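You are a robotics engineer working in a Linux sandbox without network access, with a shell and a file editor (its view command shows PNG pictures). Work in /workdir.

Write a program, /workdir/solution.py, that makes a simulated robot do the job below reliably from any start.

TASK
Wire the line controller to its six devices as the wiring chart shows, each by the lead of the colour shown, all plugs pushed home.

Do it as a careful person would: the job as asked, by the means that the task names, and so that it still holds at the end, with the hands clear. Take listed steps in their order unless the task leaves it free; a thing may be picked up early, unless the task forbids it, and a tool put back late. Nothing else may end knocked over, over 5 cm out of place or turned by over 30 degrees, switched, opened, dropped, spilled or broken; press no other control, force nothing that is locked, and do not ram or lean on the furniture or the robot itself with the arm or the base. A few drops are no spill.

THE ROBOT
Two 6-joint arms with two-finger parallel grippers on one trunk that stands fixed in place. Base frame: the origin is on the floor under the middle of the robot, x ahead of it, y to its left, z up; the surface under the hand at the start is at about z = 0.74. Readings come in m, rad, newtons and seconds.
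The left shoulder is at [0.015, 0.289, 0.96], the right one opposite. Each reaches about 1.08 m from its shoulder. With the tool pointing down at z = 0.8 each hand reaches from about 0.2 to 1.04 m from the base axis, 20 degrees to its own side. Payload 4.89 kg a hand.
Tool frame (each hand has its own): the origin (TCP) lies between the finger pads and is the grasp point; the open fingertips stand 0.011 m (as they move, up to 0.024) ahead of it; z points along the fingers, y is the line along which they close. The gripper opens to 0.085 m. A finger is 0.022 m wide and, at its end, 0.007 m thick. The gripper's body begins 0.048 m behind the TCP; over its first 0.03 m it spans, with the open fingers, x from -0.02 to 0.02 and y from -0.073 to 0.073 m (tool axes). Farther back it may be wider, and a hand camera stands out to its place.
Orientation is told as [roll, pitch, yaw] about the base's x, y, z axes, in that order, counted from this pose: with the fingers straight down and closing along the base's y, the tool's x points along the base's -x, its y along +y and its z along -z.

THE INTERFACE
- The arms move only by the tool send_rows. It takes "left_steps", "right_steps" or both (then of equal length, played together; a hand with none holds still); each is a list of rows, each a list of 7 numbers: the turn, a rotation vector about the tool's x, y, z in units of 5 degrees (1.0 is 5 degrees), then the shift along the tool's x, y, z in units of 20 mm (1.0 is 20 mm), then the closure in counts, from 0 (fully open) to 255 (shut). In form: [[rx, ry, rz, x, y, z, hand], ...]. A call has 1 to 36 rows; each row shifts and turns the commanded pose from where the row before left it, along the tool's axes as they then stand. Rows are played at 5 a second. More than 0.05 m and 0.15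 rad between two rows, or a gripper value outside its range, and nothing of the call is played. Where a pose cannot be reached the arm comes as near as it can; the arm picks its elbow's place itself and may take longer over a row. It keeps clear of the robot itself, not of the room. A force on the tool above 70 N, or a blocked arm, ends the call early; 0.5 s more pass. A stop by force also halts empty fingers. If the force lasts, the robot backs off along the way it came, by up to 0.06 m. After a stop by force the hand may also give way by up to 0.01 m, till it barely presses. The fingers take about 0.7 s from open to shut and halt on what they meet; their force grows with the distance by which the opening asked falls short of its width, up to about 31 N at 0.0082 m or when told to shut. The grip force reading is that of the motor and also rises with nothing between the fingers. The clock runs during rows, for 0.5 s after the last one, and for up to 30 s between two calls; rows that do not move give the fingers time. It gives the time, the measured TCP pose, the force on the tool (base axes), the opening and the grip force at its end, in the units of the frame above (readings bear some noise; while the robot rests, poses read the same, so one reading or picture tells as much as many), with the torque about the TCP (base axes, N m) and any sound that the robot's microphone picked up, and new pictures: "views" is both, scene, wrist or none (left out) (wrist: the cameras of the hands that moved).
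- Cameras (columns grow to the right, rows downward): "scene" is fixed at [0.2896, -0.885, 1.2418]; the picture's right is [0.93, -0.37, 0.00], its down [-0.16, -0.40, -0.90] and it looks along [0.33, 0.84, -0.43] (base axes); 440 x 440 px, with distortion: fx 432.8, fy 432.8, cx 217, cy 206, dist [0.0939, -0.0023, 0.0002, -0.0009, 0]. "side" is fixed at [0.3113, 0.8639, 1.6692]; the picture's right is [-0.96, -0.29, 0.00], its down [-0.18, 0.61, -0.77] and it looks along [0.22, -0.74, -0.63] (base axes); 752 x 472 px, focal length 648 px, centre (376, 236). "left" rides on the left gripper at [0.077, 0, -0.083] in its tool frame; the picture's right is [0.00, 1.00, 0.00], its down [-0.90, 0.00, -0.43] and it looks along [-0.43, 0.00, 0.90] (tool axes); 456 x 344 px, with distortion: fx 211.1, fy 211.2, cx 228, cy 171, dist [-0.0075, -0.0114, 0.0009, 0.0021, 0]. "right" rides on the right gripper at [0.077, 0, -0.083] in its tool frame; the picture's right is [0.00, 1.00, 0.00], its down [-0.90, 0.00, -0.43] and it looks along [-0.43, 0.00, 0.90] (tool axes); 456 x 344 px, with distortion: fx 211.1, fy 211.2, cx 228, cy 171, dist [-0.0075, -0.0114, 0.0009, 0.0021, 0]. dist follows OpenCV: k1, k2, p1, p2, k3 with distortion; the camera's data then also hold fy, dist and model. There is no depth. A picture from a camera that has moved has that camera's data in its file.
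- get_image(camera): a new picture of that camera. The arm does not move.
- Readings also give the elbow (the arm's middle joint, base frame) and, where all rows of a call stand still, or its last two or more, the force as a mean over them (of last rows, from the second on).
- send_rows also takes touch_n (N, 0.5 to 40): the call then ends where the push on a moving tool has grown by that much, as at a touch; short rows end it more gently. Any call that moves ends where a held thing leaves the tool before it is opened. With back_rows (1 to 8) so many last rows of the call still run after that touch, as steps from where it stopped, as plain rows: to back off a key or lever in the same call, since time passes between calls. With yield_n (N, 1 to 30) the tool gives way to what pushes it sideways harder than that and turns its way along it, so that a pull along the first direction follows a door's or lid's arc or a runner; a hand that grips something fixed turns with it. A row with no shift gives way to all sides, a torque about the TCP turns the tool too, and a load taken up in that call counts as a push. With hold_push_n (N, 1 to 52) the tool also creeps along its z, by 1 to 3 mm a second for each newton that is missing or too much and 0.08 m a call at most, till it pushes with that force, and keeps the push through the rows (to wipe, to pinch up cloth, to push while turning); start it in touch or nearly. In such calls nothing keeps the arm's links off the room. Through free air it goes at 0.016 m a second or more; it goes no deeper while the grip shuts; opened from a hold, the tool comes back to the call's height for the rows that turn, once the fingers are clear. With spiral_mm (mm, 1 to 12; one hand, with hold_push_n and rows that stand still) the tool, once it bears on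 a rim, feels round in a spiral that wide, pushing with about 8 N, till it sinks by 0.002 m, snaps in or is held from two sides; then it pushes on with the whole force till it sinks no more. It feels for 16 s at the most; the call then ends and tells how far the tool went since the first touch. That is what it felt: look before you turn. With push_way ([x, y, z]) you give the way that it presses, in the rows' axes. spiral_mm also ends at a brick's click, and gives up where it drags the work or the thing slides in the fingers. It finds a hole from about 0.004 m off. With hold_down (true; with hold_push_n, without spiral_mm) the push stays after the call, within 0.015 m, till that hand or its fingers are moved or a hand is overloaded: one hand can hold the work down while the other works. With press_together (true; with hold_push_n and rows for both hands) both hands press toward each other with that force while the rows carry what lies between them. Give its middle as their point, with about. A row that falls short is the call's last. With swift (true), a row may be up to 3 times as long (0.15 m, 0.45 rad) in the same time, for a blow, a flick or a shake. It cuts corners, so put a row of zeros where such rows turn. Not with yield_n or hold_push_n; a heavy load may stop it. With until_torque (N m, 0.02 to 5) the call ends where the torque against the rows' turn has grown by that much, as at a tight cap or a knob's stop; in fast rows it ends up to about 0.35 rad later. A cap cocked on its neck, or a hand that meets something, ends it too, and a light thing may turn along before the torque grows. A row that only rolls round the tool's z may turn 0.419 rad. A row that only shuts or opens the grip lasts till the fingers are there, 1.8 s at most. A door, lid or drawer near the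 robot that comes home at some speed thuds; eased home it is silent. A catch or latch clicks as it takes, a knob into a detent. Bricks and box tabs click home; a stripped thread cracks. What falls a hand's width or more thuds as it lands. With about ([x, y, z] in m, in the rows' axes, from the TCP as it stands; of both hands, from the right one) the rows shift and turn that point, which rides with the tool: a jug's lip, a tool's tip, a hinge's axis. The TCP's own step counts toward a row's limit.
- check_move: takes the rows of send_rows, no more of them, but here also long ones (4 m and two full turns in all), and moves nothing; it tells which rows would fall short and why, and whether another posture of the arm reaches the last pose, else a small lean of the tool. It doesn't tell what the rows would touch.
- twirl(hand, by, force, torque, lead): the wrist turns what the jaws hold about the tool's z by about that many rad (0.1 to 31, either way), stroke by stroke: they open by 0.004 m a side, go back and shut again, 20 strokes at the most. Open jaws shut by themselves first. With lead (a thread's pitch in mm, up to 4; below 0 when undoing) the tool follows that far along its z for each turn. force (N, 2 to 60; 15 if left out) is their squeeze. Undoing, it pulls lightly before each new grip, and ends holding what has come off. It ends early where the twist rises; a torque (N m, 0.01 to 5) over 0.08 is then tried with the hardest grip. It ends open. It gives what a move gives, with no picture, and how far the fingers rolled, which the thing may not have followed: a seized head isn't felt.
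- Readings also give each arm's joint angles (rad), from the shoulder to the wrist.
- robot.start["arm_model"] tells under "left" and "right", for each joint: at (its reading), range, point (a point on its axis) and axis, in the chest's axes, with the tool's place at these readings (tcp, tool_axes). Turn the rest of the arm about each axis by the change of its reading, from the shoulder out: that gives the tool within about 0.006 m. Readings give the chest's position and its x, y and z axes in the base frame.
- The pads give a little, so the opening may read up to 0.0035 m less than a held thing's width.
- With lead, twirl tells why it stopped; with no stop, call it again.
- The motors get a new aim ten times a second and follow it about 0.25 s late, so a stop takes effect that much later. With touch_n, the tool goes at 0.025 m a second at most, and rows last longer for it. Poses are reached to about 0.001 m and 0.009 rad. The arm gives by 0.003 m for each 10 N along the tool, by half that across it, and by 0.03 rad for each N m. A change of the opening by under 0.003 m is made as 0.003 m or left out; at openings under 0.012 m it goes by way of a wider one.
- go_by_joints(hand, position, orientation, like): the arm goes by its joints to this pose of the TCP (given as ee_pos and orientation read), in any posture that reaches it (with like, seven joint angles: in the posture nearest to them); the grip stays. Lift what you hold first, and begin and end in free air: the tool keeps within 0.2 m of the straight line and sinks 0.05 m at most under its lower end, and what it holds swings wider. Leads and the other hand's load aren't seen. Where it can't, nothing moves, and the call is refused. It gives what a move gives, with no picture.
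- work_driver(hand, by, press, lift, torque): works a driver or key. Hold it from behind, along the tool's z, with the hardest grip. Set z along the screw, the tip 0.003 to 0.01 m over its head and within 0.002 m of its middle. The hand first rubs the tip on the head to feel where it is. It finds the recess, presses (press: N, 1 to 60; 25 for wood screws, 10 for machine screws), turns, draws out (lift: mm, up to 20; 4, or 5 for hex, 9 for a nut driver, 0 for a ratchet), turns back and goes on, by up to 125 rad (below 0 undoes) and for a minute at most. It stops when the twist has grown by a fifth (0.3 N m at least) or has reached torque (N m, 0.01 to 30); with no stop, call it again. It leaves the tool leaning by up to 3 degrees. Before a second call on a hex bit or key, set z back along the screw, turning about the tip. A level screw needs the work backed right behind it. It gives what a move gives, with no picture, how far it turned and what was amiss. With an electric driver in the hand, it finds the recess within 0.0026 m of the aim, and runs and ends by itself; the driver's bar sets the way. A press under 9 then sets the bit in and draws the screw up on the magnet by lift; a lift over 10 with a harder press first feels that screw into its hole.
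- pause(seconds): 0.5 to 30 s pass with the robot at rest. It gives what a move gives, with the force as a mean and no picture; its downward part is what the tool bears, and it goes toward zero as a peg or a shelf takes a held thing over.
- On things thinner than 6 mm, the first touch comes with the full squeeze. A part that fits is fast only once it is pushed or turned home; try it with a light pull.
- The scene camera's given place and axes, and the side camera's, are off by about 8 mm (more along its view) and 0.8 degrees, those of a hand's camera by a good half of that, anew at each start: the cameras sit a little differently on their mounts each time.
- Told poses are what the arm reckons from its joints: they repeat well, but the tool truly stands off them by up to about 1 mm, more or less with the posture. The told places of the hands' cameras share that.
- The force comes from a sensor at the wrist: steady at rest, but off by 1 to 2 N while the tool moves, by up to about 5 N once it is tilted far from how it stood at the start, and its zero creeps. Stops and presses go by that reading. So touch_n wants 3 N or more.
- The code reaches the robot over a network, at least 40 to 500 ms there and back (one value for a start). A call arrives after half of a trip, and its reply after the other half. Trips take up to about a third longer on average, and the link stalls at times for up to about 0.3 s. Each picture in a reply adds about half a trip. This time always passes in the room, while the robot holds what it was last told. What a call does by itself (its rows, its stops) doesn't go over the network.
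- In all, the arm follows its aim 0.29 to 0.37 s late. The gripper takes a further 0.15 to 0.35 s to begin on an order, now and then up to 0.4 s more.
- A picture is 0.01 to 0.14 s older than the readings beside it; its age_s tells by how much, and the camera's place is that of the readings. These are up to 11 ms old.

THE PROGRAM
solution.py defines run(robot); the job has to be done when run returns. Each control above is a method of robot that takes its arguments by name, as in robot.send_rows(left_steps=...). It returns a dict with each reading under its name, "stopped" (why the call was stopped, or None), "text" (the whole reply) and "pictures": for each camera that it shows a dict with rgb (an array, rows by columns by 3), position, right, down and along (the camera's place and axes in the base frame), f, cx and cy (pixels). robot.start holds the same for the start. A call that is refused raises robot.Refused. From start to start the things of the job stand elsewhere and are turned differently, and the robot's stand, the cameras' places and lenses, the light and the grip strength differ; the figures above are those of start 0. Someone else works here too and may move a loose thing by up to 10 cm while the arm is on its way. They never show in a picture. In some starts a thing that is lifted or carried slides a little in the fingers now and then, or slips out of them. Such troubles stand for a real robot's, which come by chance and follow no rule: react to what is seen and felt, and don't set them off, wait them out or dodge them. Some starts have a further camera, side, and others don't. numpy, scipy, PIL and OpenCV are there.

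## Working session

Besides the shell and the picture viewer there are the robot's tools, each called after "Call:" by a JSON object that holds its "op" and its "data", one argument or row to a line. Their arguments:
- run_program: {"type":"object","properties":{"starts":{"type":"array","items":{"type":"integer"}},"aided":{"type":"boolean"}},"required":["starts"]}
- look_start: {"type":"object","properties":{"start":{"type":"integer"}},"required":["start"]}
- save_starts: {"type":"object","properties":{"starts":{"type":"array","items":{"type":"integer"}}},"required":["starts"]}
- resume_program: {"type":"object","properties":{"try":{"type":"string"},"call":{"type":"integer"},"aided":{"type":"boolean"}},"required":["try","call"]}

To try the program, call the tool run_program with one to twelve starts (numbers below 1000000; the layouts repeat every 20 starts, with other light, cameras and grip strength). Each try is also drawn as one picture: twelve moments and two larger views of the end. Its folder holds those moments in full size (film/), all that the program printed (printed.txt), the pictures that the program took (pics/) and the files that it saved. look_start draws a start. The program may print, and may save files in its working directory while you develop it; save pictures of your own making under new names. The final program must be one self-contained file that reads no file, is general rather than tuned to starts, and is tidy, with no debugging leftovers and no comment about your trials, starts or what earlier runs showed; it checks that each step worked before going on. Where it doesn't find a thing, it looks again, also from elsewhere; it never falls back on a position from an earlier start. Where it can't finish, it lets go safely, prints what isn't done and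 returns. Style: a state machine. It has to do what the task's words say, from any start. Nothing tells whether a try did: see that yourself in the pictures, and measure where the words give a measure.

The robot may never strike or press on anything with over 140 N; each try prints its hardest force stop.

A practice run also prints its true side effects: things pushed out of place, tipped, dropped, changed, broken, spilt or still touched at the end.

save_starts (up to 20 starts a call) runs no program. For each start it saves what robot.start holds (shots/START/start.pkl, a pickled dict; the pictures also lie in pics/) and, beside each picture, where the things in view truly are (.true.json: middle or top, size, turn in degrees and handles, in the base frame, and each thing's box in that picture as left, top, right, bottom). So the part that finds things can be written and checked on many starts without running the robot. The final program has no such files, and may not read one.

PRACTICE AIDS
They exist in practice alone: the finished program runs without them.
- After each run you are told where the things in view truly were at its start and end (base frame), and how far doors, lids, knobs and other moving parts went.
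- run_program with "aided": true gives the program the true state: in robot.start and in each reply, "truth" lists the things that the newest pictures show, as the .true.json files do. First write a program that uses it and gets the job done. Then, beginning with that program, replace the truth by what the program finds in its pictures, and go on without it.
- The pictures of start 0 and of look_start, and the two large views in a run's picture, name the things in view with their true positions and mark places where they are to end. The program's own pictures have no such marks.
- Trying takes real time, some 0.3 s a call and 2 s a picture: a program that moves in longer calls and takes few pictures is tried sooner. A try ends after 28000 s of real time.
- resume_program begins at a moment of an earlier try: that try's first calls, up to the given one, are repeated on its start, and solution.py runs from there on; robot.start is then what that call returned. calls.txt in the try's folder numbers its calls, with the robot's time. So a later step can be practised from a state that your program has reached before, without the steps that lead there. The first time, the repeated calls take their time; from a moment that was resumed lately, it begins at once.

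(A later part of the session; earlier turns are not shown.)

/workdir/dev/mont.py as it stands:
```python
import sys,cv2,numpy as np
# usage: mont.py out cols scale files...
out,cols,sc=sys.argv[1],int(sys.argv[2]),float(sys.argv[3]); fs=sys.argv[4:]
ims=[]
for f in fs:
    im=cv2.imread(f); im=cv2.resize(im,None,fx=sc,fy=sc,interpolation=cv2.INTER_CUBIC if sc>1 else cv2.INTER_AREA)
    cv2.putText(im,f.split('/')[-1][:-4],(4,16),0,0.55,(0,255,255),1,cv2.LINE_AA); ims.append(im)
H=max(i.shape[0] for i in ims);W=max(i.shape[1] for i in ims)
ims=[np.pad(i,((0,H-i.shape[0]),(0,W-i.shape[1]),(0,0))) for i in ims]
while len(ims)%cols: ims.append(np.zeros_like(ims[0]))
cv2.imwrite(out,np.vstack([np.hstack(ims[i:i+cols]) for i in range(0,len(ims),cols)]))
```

Call:
{"op": "run_program", "data": {
  "starts": [0,1,2,3]
}}

```text
start 0: the program ran to its end; ended at 450 s after 198 calls; force stops 0; side effects: none; picture: runs/010_start0/film.png
truly, at the start (base frame, m): red lead middle [0.868, 0.185, 0.743]; red plug middle [0.759, 0.222, 0.746], turned -101.0 degrees; red plug middle [0.753, 0.191, 0.746], turned -101.0 degrees; white lead middle [0.793, -0.413, 0.743]; white plug middle [0.681, -0.404, 0.746], turned -89.0 degrees; white plug middle [0.68, -0.423, 0.746], turned -92.0 degrees; blue lead middle [0.623, -0.052, 0.767]; blue plug middle [0.515, -0.037, 0.746], turned -88.0 degrees; blue plug middle [0.516, -0.068, 0.746], turned -88.0 degrees; yellow lead middle [0.621, -0.422, 0.743]; yellow plug middle [0.519, -0.37, 0.746], turned -84.0 degrees; yellow plug middle [0.522, -0.402, 0.746], turned -84.0 degrees; purple lead middle [0.799, 0.102, 0.743]; purple plug middle [0.691, 0.139, 0.746], turned -101.0 degrees; purple plug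 middle [0.685, 0.107, 0.746], turned -101.0 degrees; orange lead middle [0.716, -0.364, 0.743]
truly, at the end (base frame, m): red lead middle [0.868, 0.185, 0.743]; red plug middle [0.759, 0.222, 0.746], turned -101.0 degrees; red plug middle [0.753, 0.191, 0.746], turned -101.0 degrees; white lead middle [0.593, -0.537, 0.744]; white plug middle [0.403, -0.595, 0.748], turned -78.0 degrees; white plug middle [0.791, -0.505, 0.746], turned 102.0 degrees; blue lead middle [0.573, -0.142, 0.808]; blue plug middle [0.679, -0.214, 0.788], turned -70.0 degrees; blue plug middle [0.428, -0.07, 0.746], turned -167.0 degrees; yellow lead middle [0.621, -0.422, 0.743]; yellow plug middle [0.519, -0.37, 0.746], turned -84.0 degrees; yellow plug middle [0.522, -0.402, 0.746], turned -84.0 degrees; purple lead middle [0.799, 0.102, 0.743]; purple plug middle [0.691, 0.139, 0.746], turned -101.0 degrees; purple plug middle [0.685, 0.107, 0.746], turned -101.0 degrees; orange lead middle [0.716, -0.364, 0.743]
.7  0.2  0.6] g0.0115  
   411.5 l [ 0.799  -0.0958  0.8237] y-90 t-45 e[0.3 0.4 2.7] F[-1.4  0.4  5. ] g0.0115  
[412] probe 8 (1.5, 0) depth 1.2 push 3.6
   413.0 l [ 0.7987 -0.0958  0.8283] y-90 t-45 e[0.  0.4 0.3] F[-0.8 -0.1  0.7] g0.0115  
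   415.6 l [ 0.7987 -0.0944  0.8235] y-90 t-45 e[ 0.  -1.2  2.5] F[-1.6 -1.8  5.6] g0.0115  
[416] probe 8 (-1.5, 0) depth 1.4 push 4.2
   417.2 l [ 0.7988 -0.0939  0.8283] y-90 t-45 e[ 0.1 -0.7  0.3] F[-1.   0.1  0.9] g0.0115  
   419.7 l [ 0.7992 -0.0945  0.8234] y-90 t-45 e[-1.   0.2  2.4] F[-2.7 -0.7  4.6] g0.0122  
[420] probe 8 (0, 1.5) depth 1.5 push 3.2
   421.1 l [ 0.8003 -0.0939  0.8286] y-90 t-45 e[0.1 0.8 0.6] F[-0.5 -0.4  0.5] g0.0122  
   423.8 l [ 0.7978 -0.0948  0.8235] y-90 t-45 e[ 0.6 -0.1  2.5] F[ 2.9 -1.4  4.9] g0.0122  
[424] probe 8 (0, -1.5) depth 1.4 push 3.5
   425.3 l [ 0.7966 -0.0955  0.8275] y-90 t-45 e[-0.6 -0.8 -0.5] F[-0.7  0.2  0.6] g0.0122  
   427.9 l [ 0.7989 -0.0972  0.8248] y-90 t-45 e[0.2 0.5 3.8] F[-2.   0.9  6.2] g0.0122  
[428] probe 8 (3, 0) depth 0.1 push 4.8
   429.4 l [ 0.7989 -0.097   0.8287] y-90 t-45 e[0.2 0.7 0.7] F[-1.1 -0.1  0.5] g0.0122  
   432.4 l [ 0.7988 -0.0915  0.8249] y-90 t-45 e[0.1 0.2 3.9] F[-2.4  0.2  8.3] g0.0115  
[432] probe 8 (-3, 0) depth -0.0 push 6.9
   434.0 l [ 0.7987 -0.0917  0.8279] y-90 t-45 e[ 0.  -0.  -0.1] F[-0.6  0.   0.9] g0.0115  
   436.5 l [ 0.7987 -0.0947  0.9548] y-90 t-45 e[ 0.  -0.  -0.2] F[-0.5  0.3  0.1] g0.0115  
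[436] == lay_out blue left
[436] lay at [ 0.4266 -0.0687  0.7465] 150 0.0
   441.9 l [ 0.4381 -0.0757  0.7796] y-30 t45 e[-0.9  0.2  1.3] F[-1.7  1.6  0.1] g0.0122  
   444.8 l [ 0.4383 -0.0755  0.7658] y-30 t45 e[-0.7  0.4  5.5] F[-1.3  1.6  0.7] g0.0115 stopped in row 10 (left hand): the force on the tool changed by as much as was asked; the commanded pose now lies on the row's line, as far along as the tool got ["stopped in row 10 (left hand): the force on the tool changed by as much as was asked; the commanded pose now lies on the row's line, as far along as the tool got"]
   446.0 l [ 0.4385 -0.0757  0.7667] y-30 t45 e[ 0.2 -0.2 -0.1] F[-1.8  1.7  0. ] g0.0115  
   448.1 l [ 0.4385 -0.0757  0.7666] y-30 t45 e[ 0.   0.  -0.1] F[-1.6  1.5  0.4] g0.0208  
   449.7 l [ 0.4386 -0.0756  0.8806] y-30 t45 e[0.1 0.1 0.6] F[-1.4  1.2 -0.1] g0.0208  
[450] == next_plug blue left
[450] == find_plug blue left
not done: the blue lead could not be wired






























 END 450 filled [4] looks [9, 1, 0, 0, 0, 0]

start 1: the program ran to its end; ended at 611 s after 288 calls; force stops 0; side effects: none; picture: runs/010_start1/film.png
truly, at the start (base frame, m): red lead middle [0.602, 0.253, 0.743]; red plug middle [0.499, 0.247, 0.746], turned -103.0 degrees; red plug middle [0.492, 0.216, 0.746], turned -103.0 degrees; white lead middle [0.66, -0.179, 0.743]; white plug middle [0.547, -0.162, 0.746], turned -90.0 degrees; white plug middle [0.546, -0.194, 0.746], turned -90.0 degrees; blue lead middle [0.747, 0.218, 0.743]; blue plug middle [0.634, 0.237, 0.746], turned -92.0 degrees; blue plug middle [0.633, 0.206, 0.746], turned -92.0 degrees; yellow lead middle [0.846, -0.413, 0.743]; yellow plug middle [0.734, -0.39, 0.746], turned -94.0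 degrees; yellow plug middle [0.732, -0.422, 0.746], turned -94.0 degrees; purple lead middle [0.83, 0.272, 0.743]; purple plug middle [0.734, 0.304, 0.746], turned -124.0 degrees; purple plug middle [0.716, 0.277, 0.746], turned -124.0 degrees; orange lead middle [0.612, -0.162, 0.746]
truly, at the end (base frame, m): red lead middle [0.602, 0.253, 0.743]; white lead middle [0.66, -0.179, 0.743]; white plug middle [0.547, -0.162, 0.746], turned -90.0 degrees; white plug middle [0.546, -0.194, 0.746], turned -90.0 degrees; blue lead middle [0.439, -0.103, 0.758]; blue plug middle [0.384, -0.273, 0.746], turned -15.0 degrees; blue plug middle [0.495, 0.011, 0.746], turned 53.0 degrees; yellow lead middle [0.846, -0.413, 0.743]; yellow plug middle [0.734, -0.39, 0.746], turned -94.0 degrees; yellow plug middle [0.732, -0.422, 0.746], turned -94.0 degrees; purple lead middle [0.83, 0.272, 0.743]; purple plug middle [0.734, 0.304, 0.746], turned -124.0 degrees; purple plug middle [0.716, 0.277, 0.746], turned -124.0 degrees; orange lead middle [0.523, -0.367, 0.743]; orange plug middle [0.372, -0.489, 0.748], turned 121.0 degrees; orange plug middle [0.665, -0.237, 0.746], turned -69.0 degrees
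pth 1.3 push 4.9
   568.6 l [ 0.6634 -0.0727  0.8165] y26 t-45 e[-0.4 -0.4  0.6] F[1.9 0.1 0.6] g0.0116  
   571.0 l [ 0.662  -0.0733  0.8113] y26 t-45 e[0.9 0.3 2.4] F[1.8 3.  7.2] g0.0119  
[571] probe 4 (-1.5, 0) depth 1.5 push 5.7
   572.2 l [ 0.6618 -0.0736  0.8159] y26 t-45 e[ 0.7 -0.   0. ] F[1.8 0.4 0.8] g0.0119  
   574.7 l [ 0.6619 -0.0725  0.8117] y26 t-45 e[ 0.1 -0.9  2.8] F[ 2.6 -2.   5.5] g0.0116  
[575] probe 4 (0, 1.5) depth 1.1 push 4.0
   576.0 l [ 0.661  -0.0717  0.816 ] y26 t-45 e[-0.8 -0.1  0.1] F[1.2 0.5 1. ] g0.0116  
   578.4 l [ 0.663  -0.0745  0.8128] y26 t-45 e[-0.1 -0.2  3.9] F[0.7 1.6 8.9] g0.0116  
[578] probe 4 (0, -1.5) depth -0.0 push 7.4
   579.6 l [ 0.6633 -0.0742  0.8163] y26 t-45 e[0.2 0.1 0.4] F[1.7 0.4 1. ] g0.0119  
   582.1 l [ 0.6652 -0.0718  0.8136] y26 t-45 e[ 0.  -0.2  4.7] F[0.4 0.8 8.6] g0.0119  
[582] probe 4 (3, 0) depth -0.8 push 7.1
   583.3 l [ 0.665  -0.072   0.8162] y26 t-45 e[-0.2 -0.4  0.3] F[1.1 0.1 0.8] g0.0119  
   586.0 l [ 0.6597 -0.0742  0.8133] y26 t-45 e[-0.1  0.   4.4] F[1.2 1.8 9.6] g0.0116  
[586] probe 4 (-3, 0) depth -0.5 push 8.1
   587.2 l [ 0.6598 -0.0739  0.8165] y26 t-45 e[0.  0.3 0.6] F[1.5 0.5 0.6] g0.0116  
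   589.0 l [ 0.6628 -0.0725  0.9424] y26 t-45 e[ 0.3  0.4 -0.5] F[1.3 0.7 0.7] g0.0116  
[589] == lay_out blue left
[589] lay at [0.4991 0.0148 0.7467] 75 0.01
   592.0 l [ 0.6618 -0.0716  1.2801] y26 t-45 e[-1.   0.9  0.1] F[1.6 0.4 0.9] g0.0116  
   598.8 l [ 0.388  -0.4005  1.2808] y-105 t-45 e[0.2 0.1 0.8] F[-0.3 -1.2 -6.5] g0.0116  
   604.1 l [ 0.496  -0.0008  0.7779] y-105 t45 e[ 0.7 -1.4 -0.4] F[-0.1  0.2  3. ] g0.0116  
   606.7 l [ 0.4952 -0.0002  0.7653] y-105 t45 e[-0.1 -0.8  5. ] F[-0.3  0.   3.2] g0.0116 stopped in row 9 (left hand): the force on the tool changed by as much as was asked; the commanded pose now lies on the row's line, as far along as the tool got ["stopped in row 9 (left hand): the force on the tool changed by as much as was asked; the commanded pose now lies on the row's line, as far along as the tool got"]
   607.7 l [ 0.4953 -0.0003  0.7664] y-105 t45 e[ 0.1 -0.1  0.1] F[-0.9  0.7  2.5] g0.0116  
   609.8 l [ 0.4953 -0.0003  0.7665] y-105 t45 e[0.  0.  0.1] F[-1.3  0.3  3. ] g0.0208  
   611.2 l [0.4952 0.0005 0.8795] y-105 t45 e[-0.1  0.8 -0.5] F[-0.6 -0.3  2.9] g0.0205  
[611] == next_plug blue left
[611] == find_plug blue left
not done: the blue lead could not be wired






























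 END 611 filled [] looks [9, 0, 0, 0, 0, 1]

start 2: the program ran to its end; ended at 442 s after 235 calls; force stops 0; side effects: none; picture: runs/010_start2/film.png
truly, at the start (base frame, m): red lead middle [0.528, 0.233, 0.743]; red plug middle [0.416, 0.207, 0.746], turned -69.0 degrees; red plug middle [0.428, 0.177, 0.746], turned -69.0 degrees; white lead middle [0.531, -0.234, 0.764]; white plug middle [0.424, -0.239, 0.746], turned -82.0 degrees; white plug middle [0.429, -0.271, 0.746], turned -82.0 degrees; blue lead middle [0.545, 0.044, 0.775]; blue plug middle [0.445, 0.074, 0.746], turned -95.0 degrees; blue plug middle [0.443, 0.043, 0.746], turned -95.0 degrees; yellow lead middle [0.726, -0.404, 0.743]; yellow plug middle [0.616, -0.436, 0.746], turned -66.0 degrees; yellow plug middle [0.629, -0.465, 0.746], turned -66.0 degrees; purple lead middle [0.622, 0.122, 0.743]; purple plug middle [0.512, 0.154, 0.746], turned -99.0 degrees; purple plug middle [0.508, 0.123, 0.746], turned -99.0 degrees; orange lead middle [0.694, -0.293, 0.743]
truly, at the end (base frame, m): red lead middle [0.528, 0.233, 0.743]; red plug middle [0.416, 0.207, 0.746], turned -69.0 degrees; red plug middle [0.428, 0.177, 0.746], turned -69.0 degrees; white lead middle [0.531, -0.234, 0.764]; white plug middle [0.424, -0.239, 0.746], turned -81.0 degrees; white plug middle [0.429, -0.271, 0.746], turned -82.0 degrees; blue lead middle [0.479, -0.098, 0.786]; blue plug middle [0.579, -0.164, 0.788], turned -103.0 degrees; blue plug middle [0.374, 0.001, 0.746], turned 77.0 degrees; yellow lead middle [0.726, -0.404, 0.743]; yellow plug middle [0.616, -0.436, 0.746], turned -66.0 degrees; yellow plug middle [0.629, -0.465, 0.746], turned -66.0 degrees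; purple lead middle [0.622, 0.122, 0.743]; purple plug middle [0.512, 0.154, 0.746], turned -99.0 degrees; purple plug middle [0.508, 0.123, 0.746], turned -99.0 degrees; orange lead middle [0.694, -0.293, 0.743]
l [ 0.6989 -0.0456  0.8276] y-90 t-45 e[ 0.1  0.3 -0.5] F[0.6 0.5 2.8] g0.012  
   410.8 l [ 0.6987 -0.0472  0.8241] y-90 t-45 e[-0.1  0.2  3. ] F[0.1 1.9 6.9] g0.012  
[411] probe 8 (1.5, 0) depth 1.0 push 3.7
   411.9 l [ 0.6987 -0.0471  0.8288] y-90 t-45 e[-0.1  0.3  0.7] F[0.7 0.5 2.6] g0.012  
   414.2 l [ 0.699  -0.0451  0.8238] y-90 t-45 e[ 0.1 -0.7  2.7] F[-1.2 -0.9  7.2] g0.012  
[414] probe 8 (-1.5, 0) depth 1.2 push 4.0
   415.4 l [ 0.6989 -0.0454  0.8283] y-90 t-45 e[ 0.  -1.   0.2] F[0.7 0.5 2.5] g0.012  
   417.4 l [ 0.6998 -0.0454  0.824 ] y-90 t-45 e[-0.5  0.5  2.9] F[-3.4  0.5  7.9] g0.012  
[417] probe 8 (0, 1.5) depth 1.0 push 4.7
   418.6 l [ 0.7001 -0.0456  0.8284] y-90 t-45 e[-0.2  0.3  0.3] F[0.7 0.6 2.3] g0.012  
   420.9 l [ 0.6985 -0.0455  0.8238] y-90 t-45 e[1.2 0.4 2.7] F[2.3 0.1 6.9] g0.012  
[421] probe 8 (0, -1.5) depth 1.2 push 3.7
   422.0 l [ 0.6976 -0.0451  0.8284] y-90 t-45 e[0.3 0.8 0.3] F[0.5 0.5 2.7] g0.012  
   424.3 l [ 0.6988 -0.0487  0.8253] y-90 t-45 e[-0.   0.2  4.2] F[-1.5  0.9 11.3] g0.012  
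[424] probe 8 (3, 0) depth -0.3 push 8.1
   425.4 l [ 0.6987 -0.0487  0.8282] y-90 t-45 e[-0.1  0.2  0.1] F[0.5 0.4 2.3] g0.012  
   427.9 l [ 0.6989 -0.0439  0.8238] y-90 t-45 e[ 0.  -1.   2.7] F[ 0.2 -0.8  6.6] g0.012  
[428] probe 8 (-3, 0) depth 1.2 push 3.4
   429.0 l [ 0.6988 -0.0439  0.8286] y-90 t-45 e[-0.1 -1.   0.5] F[0.6 0.3 2.8] g0.012  
   430.5 l [ 0.6984 -0.0459  0.9552] y-90 t-45 e[-0.4 -0.   0.1] F[0.4 0.7 2.5] g0.012  
[430] == lay_out blue left
[430] lay at [0.3562 0.0212 0.7464] 140 0.04
   435.2 l [0.3687 0.0114 0.7752] y-40 t45 e[ 0.9 -0.1 -2.1] F[ 0.1  1.2 -2.6] g0.012  
   437.3 l [0.3682 0.0115 0.7651] y-40 t45 e[0.4 0.  5.8] F[ 0.4  0.6 -2. ] g0.012 stopped in row 8 (left hand): the force on the tool changed by as much as was asked; the commanded pose now lies on the row's line, as far along as the tool got ["stopped in row 8 (left hand): the force on the tool changed by as much as was asked; the commanded pose now lies on the row's line, as far along as the tool got"]
   438.2 l [0.368  0.0115 0.7664] y-40 t45 e[-0.2  0.   0.3] F[ 0.3  0.9 -2.6] g0.012  
   440.2 l [0.368  0.0115 0.7664] y-40 t45 e[0. 0. 0.] F[-0.1  0.7 -2.2] g0.0208  
   441.5 l [0.3676 0.0121 0.8801] y-40 t45 e[-0.4  0.6  0.1] F[ 0.   0.9 -3.2] g0.0208  
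[442] == next_plug blue left
[442] == find_plug blue left
not done: the blue lead could not be wired






























 END 442 filled [4] looks [9, 0, 0, 0, 0, 0]

start 3: the program ran to its end; ended at 567 s after 249 calls; force stops 0; side effects: none; picture: runs/010_start3/film.png
truly, at the start (base frame, m): red lead middle [0.659, 0.11, 0.743]; red plug middle [0.545, 0.115, 0.746], turned -85.0 degrees; red plug middle [0.548, 0.084, 0.746], turned -85.0 degrees; white lead middle [0.587, -0.321, 0.746]; white plug middle [0.491, -0.261, 0.746], turned -84.0 degrees; white plug middle [0.495, -0.293, 0.746], turned -84.0 degrees; blue lead middle [0.617, 0.039, 0.743]; blue plug middle [0.532, 0.023, 0.746], turned -117.0 degrees; blue plug middle [0.518, -0.005, 0.746], turned -117.0 degrees; yellow lead middle [0.765, -0.476, 0.743]; yellow plug middle [0.652, -0.462, 0.746], turned -89.0 degrees; yellow plug middle [0.652, -0.494, 0.746], turned -89.0 degrees; purple lead middle [0.716, 0.209, 0.743]; purple plug middle [0.602, 0.195, 0.746], turned -75.0 degrees; purple plug middle [0.61, 0.164, 0.746], turned -75.0 degrees; orange lead middle [0.695, -0.336, 0.743]
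truly, at the end (base frame, m): red lead middle [0.659, 0.11, 0.743]; red plug middle [0.545, 0.115, 0.746], turned -85.0 degrees; red plug middle [0.548, 0.084, 0.746], turned -85.0 degrees; white lead middle [0.568, -0.408, 0.744]; white plug middle [0.708, -0.322, 0.746], turned 173.0 degrees; white plug middle [0.402, -0.403, 0.746], turned -55.0 degrees; blue lead middle [0.442, -0.35, 0.746]; blue plug middle [0.542, -0.497, 0.746], turned -2.0 degrees; blue plug middle [0.4, -0.189, 0.746], turned 138.0 degrees; yellow lead middle [0.765, -0.476, 0.743]; yellow plug middle [0.652, -0.462, 0.746], turned -89.0 degrees; yellow plug middle [0.652, -0.494, 0.746], turned -89.0 degrees; purple lead middle [0.716, 0.209, 0.743]; purple plug middle [0.602, 0.195, 0.746], turned -75.0 degrees; purple plug middle [0.61, 0.164, 0.746], turned -75.0 degrees; orange lead middle [0.498, -0.219, 0.743]
 the tool got"]
   526.1 r [ 0.3595 -0.1792  0.7671] y90 t45 e[-0.1  0.2  0.2] F[1.7 0.2 0.5] g0.0116  
   528.0 r [ 0.3595 -0.1792  0.7671] y90 t45 e[0. 0. 0.] F[1.6 0.4 0.3] g0.0208  
   529.5 r [ 0.3595 -0.179   0.8804] y90 t45 e[0.  0.2 0.4] F[ 1.1  0.3 -0.2] g0.0208  
[530] == next_plug blue right
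[530] == find_plug blue right
   531.8 r [ 0.3597 -0.1402  0.8895] y90 t11 e[-0.   0.   0.2] F[ 0.6  0.5 -0.2] g0.0852  
[532] view 26
[532] option [ 0.3324 -0.2031  0.746 ] -13 0.95 False 0.0 -0.45
[532] == take_plug blue right
   536.6 r [ 0.3325 -0.2028  0.7813] y-13 t0 e[ 0.1  0.3 -0.7] F[ 0.4 -0.4 -0.4] g0.02  
   539.6 r [ 0.3319 -0.2031  0.7639] y-13 t0 e[-0.5  0.   5.9] F[1.2 0.2 0.3] g0.02 stopped in row 11 (right hand): the force on the tool changed by as much as was asked; the commanded pose now lies on the row's line, as far along as the tool got ["stopped in row 11 (right hand): the force on the tool changed by as much as was asked; the commanded pose now lies on the row's line, as far along as the tool got"]
[540] touch at -0.1
   540.7 r [ 0.332  -0.2031  0.7639] y-13 t0 e[ 0.1  0.  -0.5] F[ 1.1 -0.3  0.3] g0.02  
   543.0 r [ 0.3319 -0.2031  0.764 ] y-13 t0 e[-0.1  0.   0.1] F[0.7 0.1 0.6] g0.012  
[543] held [-0.0004  0.      0.0181] [-1.     0.     0.002]
[543] == lay_out blue right
[543] lay at [ 0.3998 -0.1733  0.746 ] 120 0.02
   547.0 r [ 0.3317 -0.2022  1.2803] y-13 t0 e[-0.2  0.9  0.3] F[ 0.6  0.3 -0.6] g0.0116  
   554.1 r [ 0.6154 -0.5457  1.2811] y120 t0 e[ 0.6 -0.   1.1] F[ 0.6 -0.3 -0.5] g0.012  
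   559.9 r [ 0.3991 -0.1747  0.776 ] y120 t-0 e[-0.9 -1.  -0.1] F[ 0.8 -0.1 -0.3] g0.0116  
   562.4 r [ 0.4004 -0.1743  0.764 ] y120 t-0 e[ 0.4 -0.6  5.9] F[1.1 0.3 0. ] g0.0116 stopped in row 8 (right hand): the force on the tool changed by as much as was asked; the commanded pose now lies on the row's line, as far along as the tool got ["stopped in row 8 (right hand): the force on the tool changed by as much as was asked; the commanded pose now lies on the row's line, as far along as the tool got"]
   563.5 r [ 0.4005 -0.1742  0.7651] y120 t-0 e[0.1 0.1 0.1] F[0.8 0.  0.3] g0.0116  
   565.5 r [ 0.4005 -0.1742  0.7652] y120 t-0 e[0.  0.  0.1] F[ 0.5  0.6 -0.1] g0.0204  
   567.0 r [ 0.3999 -0.1746  0.8801] y120 t-0 e[-0.6 -0.4  0.1] F[ 0.7  0.  -0.9] g0.0204  
[567] == next_plug blue right
[567] == find_plug blue right
not done: the blue lead could not be wired






























 END 567 filled [] looks [9, 1, 0, 0, 0, 0]
```

```bash
cd /workdir; for s in 0 1 2 3; do echo "--- $s"; grep -v '^   ' runs/010_start$s/printed.txt | grep -vE 'view [0-9]|next_plug|^$|match|chart|calibr|measure|scan|hover|probe.*\((1.5|-1.5|3|-3|0), (1.5|-1.5)\)' | cut -c1-90 | sed -n 3,52p | paste -sd'|' | sed 's/  */ /g'; done
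```

```text
--- 0
[58] order ['blue', 'white', 'red', 'yellow', 'purple', 'orange'] park ['white']|[58] == find_plug white right|[67] option [ 0.6785 -0.4231 0.7465] 177 1.0 False 0.44 0.17|[67] option [ 0.68 -0.4033 0.7465] -180 1.0 False 0.15 -0.27|[67] == take_plug white right|[73] touch at 5.0|[76] held [ 0.0004 -0. 0.0182] [ 1. -0. -0.]|[76] == lay_out white right|[76] lay at [ 0.3973 -0.5942 0.7465] -165 0.0|[97] == find_plug blue right|[102] option [ 0.5135 -0.0362 0.7465] -178 1.0 False 0.0 -0.5|[102] option [ 0.5149 -0.0681 0.7465] -178 0.99 False 0.0 -0.49|[102] == take_plug blue right|[108] touch at -0.8|[112] held [ 0.0004 -0. 0.0182] [ 1. 0. -0.]|[112] == lay_out blue right|[112] lay at [ 0.4577 -0.1343 0.7465] 90 0.0|[136] == find_plug blue right|[137] option [ 0.4573 -0.1356 0.7465] 90 1.0 False 0.0 -0.5|[137] option [ 0.4573 -0.1356 0.7465] 90 1.0 True 0.0 -1.0|[137] == take_plug blue right|[144] touch at -0.7|[148] held [-0.0034 0. 0.0237] [ 0.7053 -0. 0.7089]|[148] == carry_to_device blue right|[163] == push_in blue right|[166] slide -0.0022 96.0 28.0|[171] probe 4 (0, 0) depth 1.7 push 4.6|[173] push 0.008 depth 3.4 push 8.2 False|[175] push 0.013 depth 4.7 push 16.7 False|[177] push 0.016 depth 9.2 push 13.2 True|[179] == leave_plug blue right|[184] == find_plug blue right|[193] == find_plug blue left|[203] option [ 0.5858 -0.0782 0.7465] 170 0.95 False 0.21 0.06|[203] == take_plug blue right|[209] touch at 5.5|[213] == find_plug blue right|[215] option [ 0.5866 -0.0786 0.7465] 172 0.94 False 0.25 0.72|[215] == take_plug blue right|[220] touch at 5.3|[224] held [0.0004 0. 0.0185] [ 1. 0. -0.004]|[224] == lay_out blue right|[224] lay at [ 0.4526 -0.0837 0.7465] 150 0.0|[234] == find_plug blue right|[243] option [ 0.4588 -0.0927 0.7448] 162 1.0 False 0.0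 -0.5|[243] option [ 0.4588 -0.0927 0.7448] 162 1.0 True 0.0 -1.0|[243] == take_plug blue left|[250] touch at 1.0|[254] held [-0.0041 0. 0.0239] [0.7081 0. 0.7061]|[254] == carry_to_port blue left
--- 1
[50] order ['blue', 'white', 'red', 'yellow', 'purple', 'orange'] park ['orange']|[50] == find_plug orange right|[56] option [ 0.5179 -0.1087 0.7467] 157 1.0 False 0.01 -0.49|[56] option [ 0.5302 -0.079 0.7467] 158 1.0 False 0.0 -0.5|[56] == take_plug orange right|[61] touch at -0.0|[64] held [ 0.0008 -0. 0.0182] [ 1. -0. 0.002]|[64] == lay_out orange right|[64] lay at [ 0.3824 -0.506 0.7467] -150 0.0|[85] == find_plug blue right|[91] option [0.6344 0.2055 0.7459] 177 1.0 False 0.0 -0.18|[91] option [0.6355 0.2374 0.7459] 177 1.0 False 0.25 -0.11|[91] option [0.6355 0.2374 0.7459] 177 1.0 True 0.23 -0.06|[91] == take_plug blue left|[96] touch at 3.0|[99] held [0.0005 0. 0.0193] [ 1. 0. -0.]|[99] == lay_out blue left|[99] lay at [0.4591 0.0145 0.7467] 90 0.0|[121] == find_plug blue left|[124] option [0.4609 0.0119 0.7459] 94 0.99 False 0.0 -0.49|[124] option [0.4609 0.0119 0.7459] 94 0.99 True 0.0 -0.99|[124] == take_plug blue left|[129] touch at 0.4|[132] held [-0.0037 -0. 0.0232] [ 0.706 -0. 0.7082]|[132] == carry_to_device blue left|[146] == push_in blue left|[148] slide -0.0002 68.0 12.0|[153] probe 4 (0, 0) depth 1.6 push 4.0|[156] probe 4 (1.5, 0) depth 0.5 push 6.4|[160] probe 4 (-1.5, 0) depth 1.7 push 4.3|[162] push 0.008 depth 2.5 push 10.7 False|[164] push 0.013 depth 2.7 push 18.0 False|[165] push 0.016 depth 3.5 push 23.1 False|[171] push 0.008 depth 2.8 push 10.3 False|[173] push 0.013 depth 3.6 push 17.4 False|[175] push 0.016 depth 4.3 push 23.1 False|[183] probe 4 (3, 0) depth 0.0 push 6.7|[187] probe 4 (-3, 0) depth 1.8 push 4.7|[188] push 0.008 depth 2.7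 push 10.5 False|[190] push 0.013 depth 2.9 push 18.0 False|[192] push 0.016 depth 2.9 push 22.9 False|[196] == lay_out blue left|[196] lay at [0.3991 0.0141 0.7467] 90 0.02|[217] == find_plug blue left|[220] option [ 0.4096 -0.0012 0.7459] 150 1.0 False 0.0 -0.49|[220] option [ 0.4096 -0.0012 0.7459] 150 1.0 True 0.0 -0.99|[220] == take_plug blue left|[226] touch at 0.2|[229] held [-0.0028 0. 0.0239] [0.7074 0. 0.7068]|[229] == carry_to_device blue left
--- 2
[46] order ['blue', 'white', 'red', 'yellow', 'purple', 'orange'] park []|[46] == find_plug blue right|[51] option [0.445 0.0751 0.7438] 175 1.0 False 0.01 -0.49|[51] option [0.4422 0.0434 0.7438] 174 1.0 False 0.0 -0.49|[51] == take_plug blue left|[56] touch at 1.9|[58] held [-0.0002 0. 0.0183] [ 1. -0. -0.002]|[58] == lay_out blue left|[58] lay at [ 0.3583 -0.1457 0.7464] -90 0.02|[79] == find_plug blue left|[88] option [ 0.363 -0.1286 0.7464] -102 0.98 False 0.02 -0.45|[88] option [ 0.363 -0.1286 0.7464] -102 0.98 True 0.02 -0.89|[88] == take_plug blue right|[93] touch at -0.3|[96] held [-0.0042 0. 0.0236] [ 0.7095 -0. 0.7047]|[96] == carry_to_device blue right|[108] == push_in blue right|[110] slide -0.0026 96.0 31.0|[115] probe 4 (0, 0) depth 1.7 push 3.8|[118] probe 4 (1.5, 0) depth 1.2 push 3.9|[121] probe 4 (-1.5, 0) depth -0.6 push 8.1|[126] push 0.008 depth 4.0 push 9.2 False|[128] push 0.013 depth 9.3 push 9.0 True|[129] == leave_plug blue right|[133] == find_plug blue right|[142] == find_plug blue left|[144] option [ 0.4417 -0.3726 0.7438] -124 1.0 False 0.0 -0.5|[144] option [ 0.4417 -0.3726 0.7438] -124 1.0 True 0.0 -1.0|[144] == take_plug blue left|[149] touch at 1.5|[152] held [-0.0033 -0. 0.0239] [ 0.7067 -0. 0.7075]|[152] == carry_to_port blue left|[160] == push_in blue left|[161] slide 0.0012 112.0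 32.0|[165] probe 8 (0, 0) depth 1.4 push 4.0|[169] probe 8 (1.5, 0) depth 1.4 push 4.0|[172] probe 8 (-1.5, 0) depth 1.6 push 4.1|[182] probe 8 (3, 0) depth -0.1 push 7.9|[186] probe 8 (-3, 0) depth 0.1 push 6.2|[188] == lay_out blue left|[188] lay at [ 0.3518 -0.1253 0.7464] 170 0.07|[200] == find_plug blue left|[202] option [ 0.3484 -0.1322 0.7438] 137 0.99 False 0.0 -0.49|[202] option [ 0.3484 -0.1322 0.7438] 137 0.99 True 0.0 -0.99|[202] == take_plug blue left|[208] touch at 1.6|[211] held [-0.0032 0. 0.0234] [0.7109 0. 0.7033]|[211] == carry_to_port blue left|[217] == push_in blue left|[218] slide 0.0018 67.0 5.0
--- 3
[53] order ['blue', 'white', 'red', 'yellow', 'purple', 'orange'] park ['white']|[53] == find_plug white right|[60] option [ 0.4956 -0.2916 0.746 ] -175 1.0 False 0.0 -0.5|[60] option [ 0.4924 -0.2594 0.746 ] -175 1.0 False 0.0 -0.5|[60] == take_plug white right|[66] touch at -0.0|[69] held [-0.0001 0. 0.0182] [ 1. 0. -0.002]|[69] == lay_out white right|[69] lay at [ 0.3991 -0.4133 0.746 ] 180 0.0|[90] == find_plug blue right|[94] option [ 0.5194 -0.0045 0.746 ] 153 1.0 False 0.0 -0.5|[94] option [0.5338 0.0241 0.746 ] 153 1.0 False 0.0 -0.5|[94] == take_plug blue right|[100] touch at -0.4|[103] held [0.0001 0. 0.0183] [1. 0. 0.002]|[103] == lay_out blue right|[103] lay at [ 0.42 -0.0934 0.746 ] 90 0.02|[125] == find_plug blue right|[127] option [ 0.4511 -0.0842 0.746 ] 143 1.0 False 0.0 -0.5|[127] option [ 0.4511 -0.0842 0.746 ] 143 1.0 True 0.0 -1.0|[127] == take_plug blue right|[134] touch at -0.1|[137] held [-0.0029 0. 0.0237] [0.7081 0. 0.7061]|[137] == carry_to_device blue right|[148] == push_in blue right|[151] slide -0.0006 109.0 34.0|[156] probe 4 (0, 0) depth 1.4 push 4.7|[159] probe 4 (1.5, 0) depth 1.4 push 4.6|[163] probe 4 (-1.5, 0) depth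 -0.3 push 8.7|[174] probe 4 (3, 0) depth 0.1 push 9.2|[178] probe 4 (-3, 0) depth -0.5 push 8.7|[181] == lay_out blue right|[181] lay at [ 0.3999 -0.1333 0.746 ] 105 0.02|[202] == find_plug blue right|[205] option [ 0.3985 -0.1306 0.746 ] 113 0.98 False 0.0 -0.48|[205] option [ 0.3985 -0.1306 0.746 ] 113 0.98 True 0.0 -0.98|[205] == take_plug blue right|[211] touch at 0.1|[214] held [-0.0033 0. 0.0235] [0.7074 0. 0.7068]|[214] == carry_to_device blue right|[227] == push_in blue right|[229] slide -0.0008 48.0 3.0|[234] probe 4 (0, 0) depth 2.7 push 3.0|[236] push 0.008 depth 2.7 push 12.2 False|[238] push 0.013 depth 2.9 push 22.8 False|[240] push 0.016 depth 3.2 push 25.9 False|[244] probe 4 (1.5, 0) depth 2.9 push 1.3|[246] push 0.008 depth 3.0 push 10.3 False|[247] push 0.013 depth 3.0 push 21.3 False|[249] push 0.016 depth 3.5 push 25.8 False
```

```bash
cd /workdir; ls runs/010_start0 runs/010_start1 runs/010_start2 runs/010_start3| grep -E '^k|runs' | paste -sd' '
```

```text
runs/010_start0: k0083_aloft.jpg k0121_aloft.jpg k0158_aloft.jpg k0163_trailed.jpg k0184_left.jpg k0260_lifted.jpg k0295_failed.jpg k0329_lifted.jpg k0364_failed.jpg k0400_lifted.jpg k0434_failed.jpg runs/010_start1: k0072_aloft.jpg k0109_aloft.jpg k0142_aloft.jpg k0146_trailed.jpg k0194_failed.jpg k0205_aloft.jpg k0236_aloft.jpg k0241_trailed.jpg k0271_failed.jpg k0282_aloft.jpg k0314_aloft.jpg k0318_trailed.jpg k0348_failed.jpg k0358_aloft.jpg k0402_aloft.jpg k0437_aloft.jpg k0441_trailed.jpg k0471_failed.jpg k0482_aloft.jpg k0522_aloft.jpg k0553_aloft.jpg k0557_trailed.jpg k0587_failed.jpg k0599_aloft.jpg runs/010_start2: k0068_aloft.jpg k0105_aloft.jpg k0108_trailed.jpg k0133_left.jpg k0160_lifted.jpg k0187_failed.jpg k0217_lifted.jpg k0283_failed.jpg k0344_lifted.jpg k0372_failed.jpg k0402_lifted.jpg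 k0429_failed.jpg runs/010_start3: k0077_aloft.jpg k0112_aloft.jpg k0144_aloft.jpg k0148_trailed.jpg k0180_failed.jpg k0189_aloft.jpg k0222_aloft.jpg k0227_trailed.jpg k0300_failed.jpg k0312_aloft.jpg k0347_aloft.jpg k0392_aloft.jpg k0430_aloft.jpg k0470_aloft.jpg k0474_trailed.jpg k0506_failed.jpg k0517_aloft.jpg k0554_aloft.jpg
```

```bash
cd /workdir; grep -E 'view|==' runs/010_start0/printed.txt | sed -n 20,60p | paste -sd' ' | cut -c1-1200; grep -E 'view|push_in' runs/010_start1/printed.txt | sed -n 16,40p | paste -sd' '; grep -E 'view|push_in' runs/010_start3/printed.txt | sed -n 16,40p | paste -sd' '; r=runs/010_start0; python dev/mont.py tmp/m.png 3 0.8 $r/k0121_aloft.jpg $r/k0158_aloft.jpg $r/k0163_trailed.jpg $r/k0184_left.jpg $r/k0260_lifted.jpg $r/k0295_failed.jpg
```

```text
[58] == next_plug None right [58] == find_plug white right [67] view 15 [67] == take_plug white right [76] == lay_out white right [97] == next_plug white right [97] == find_plug blue right [102] view 16 [102] == take_plug blue right [112] == lay_out blue right [136] == next_plug blue right [136] == find_plug blue right [137] view 17 [137] == take_plug blue right [148] == carry_to_device blue right [163] == push_in blue right [166] view 18 [179] == leave_plug blue right [184] == next_plug blue right [184] == find_plug blue right [193] view 19 [193] == find_plug blue left [203] view 20 [203] == take_plug blue right [213] == find_plug blue right [215] view 21 [215] == take_plug blue right [224] == lay_out blue right [234] == next_plug blue right [234] == find_plug blue right [243] view 22 [243] == take_plug blue left [254] == carry_to_port blue left [260] == push_in blue left [263] view 23 [297] == lay_out blue left [311] == next_plug blue left [311] == find_plug blue left [313] view 24 [313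] == take_plug blue left [324] == carry_to_port blue left
[56] view 15 [91] view 16 [124] view 17 [146] == push_in blue left [148] view 18 [220] view 19 [241] == push_in blue left [243] view 20 [297] view 21 [318] == push_in blue left [321] view 22 [379] view 23 [421] view 24 [441] == push_in blue right [444] view 25 [504] view 26 [536] view 27 [557] == push_in blue left [560] view 28
[60] view 15 [94] view 16 [127] view 17 [148] == push_in blue right [151] view 18 [205] view 19 [227] == push_in blue right [229] view 20 [327] view 21 [368] view 22 [411] view 23 [449] view 24 [474] == push_in blue right [477] view 25 [532] view 26
```

View /workdir/tmp/m.png

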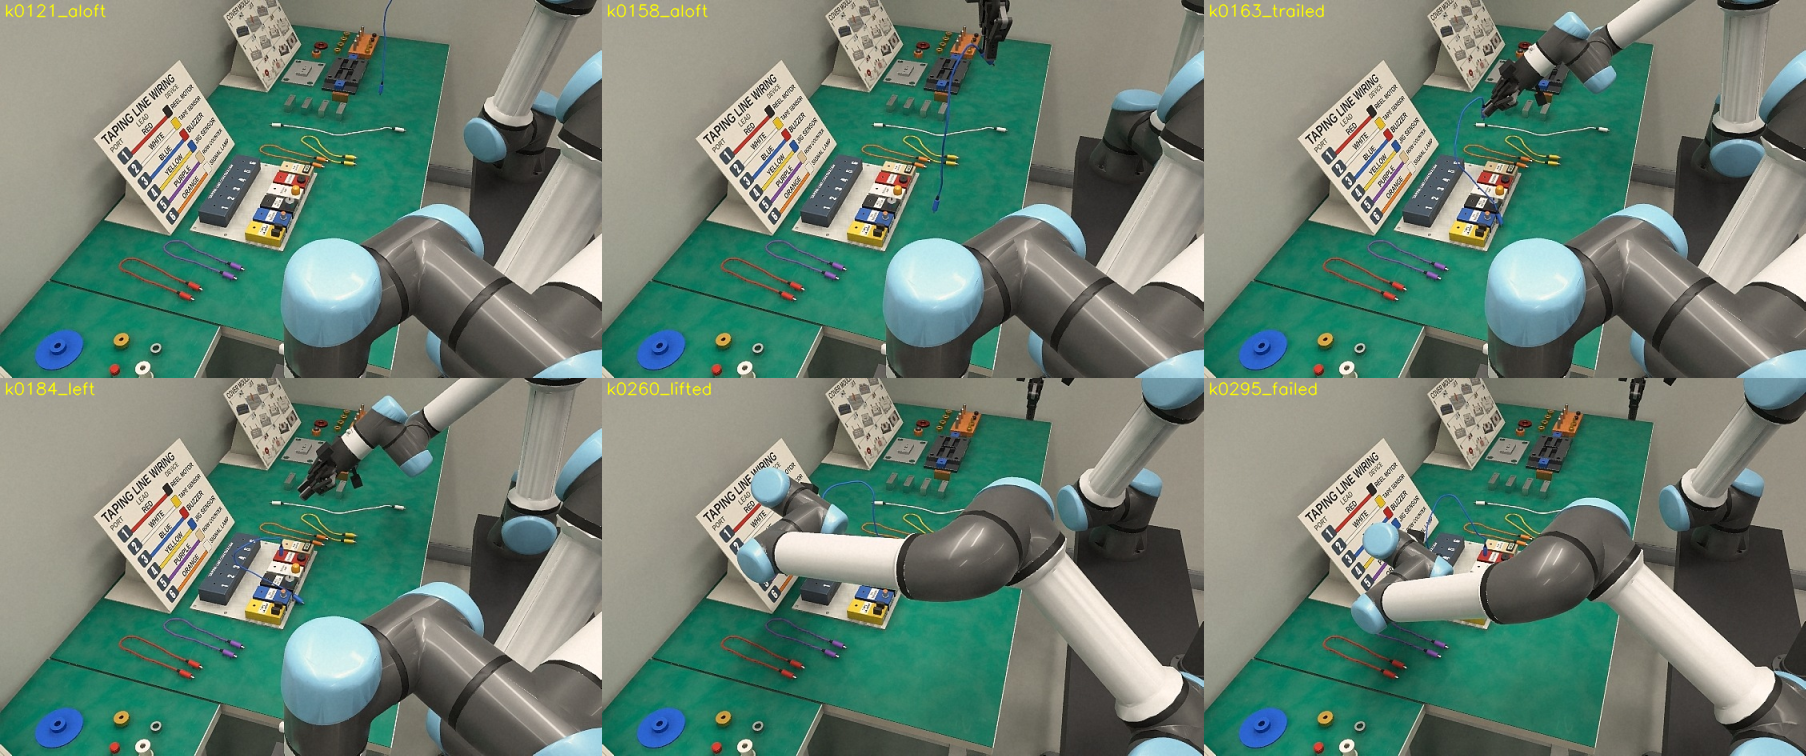

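```bash
cd /workdir; r=runs/010_start; python dev/mont.py tmp/m.png 4 1.0 ${r}0/v018.jpg ${r}0/v019.jpg ${r}0/v020.jpg ${r}0/v023.jpg ${r}1/v018.jpg ${r}1/v020.jpg ${r}3/v018.jpg ${r}3/v020.jpg ${r}2/v018.jpg ${r}2/v019.jpg ${r}2/v020.jpg ${r}2/v021.jpg;  python dev/mont.py tmp/m2.png 4 1.0 ${r}1/k0146* ${r}1/k0194* ${r}2/k0108* ${r}2/k0133*  ${r}2/k0160* ${r}2/k0187* ${r}3/k0227* ${r}3/k0300*; python -c "
import cv2;print(cv2.imread('tmp/m2.png').shape)"
```

```text
(944, 3008, 3)
```

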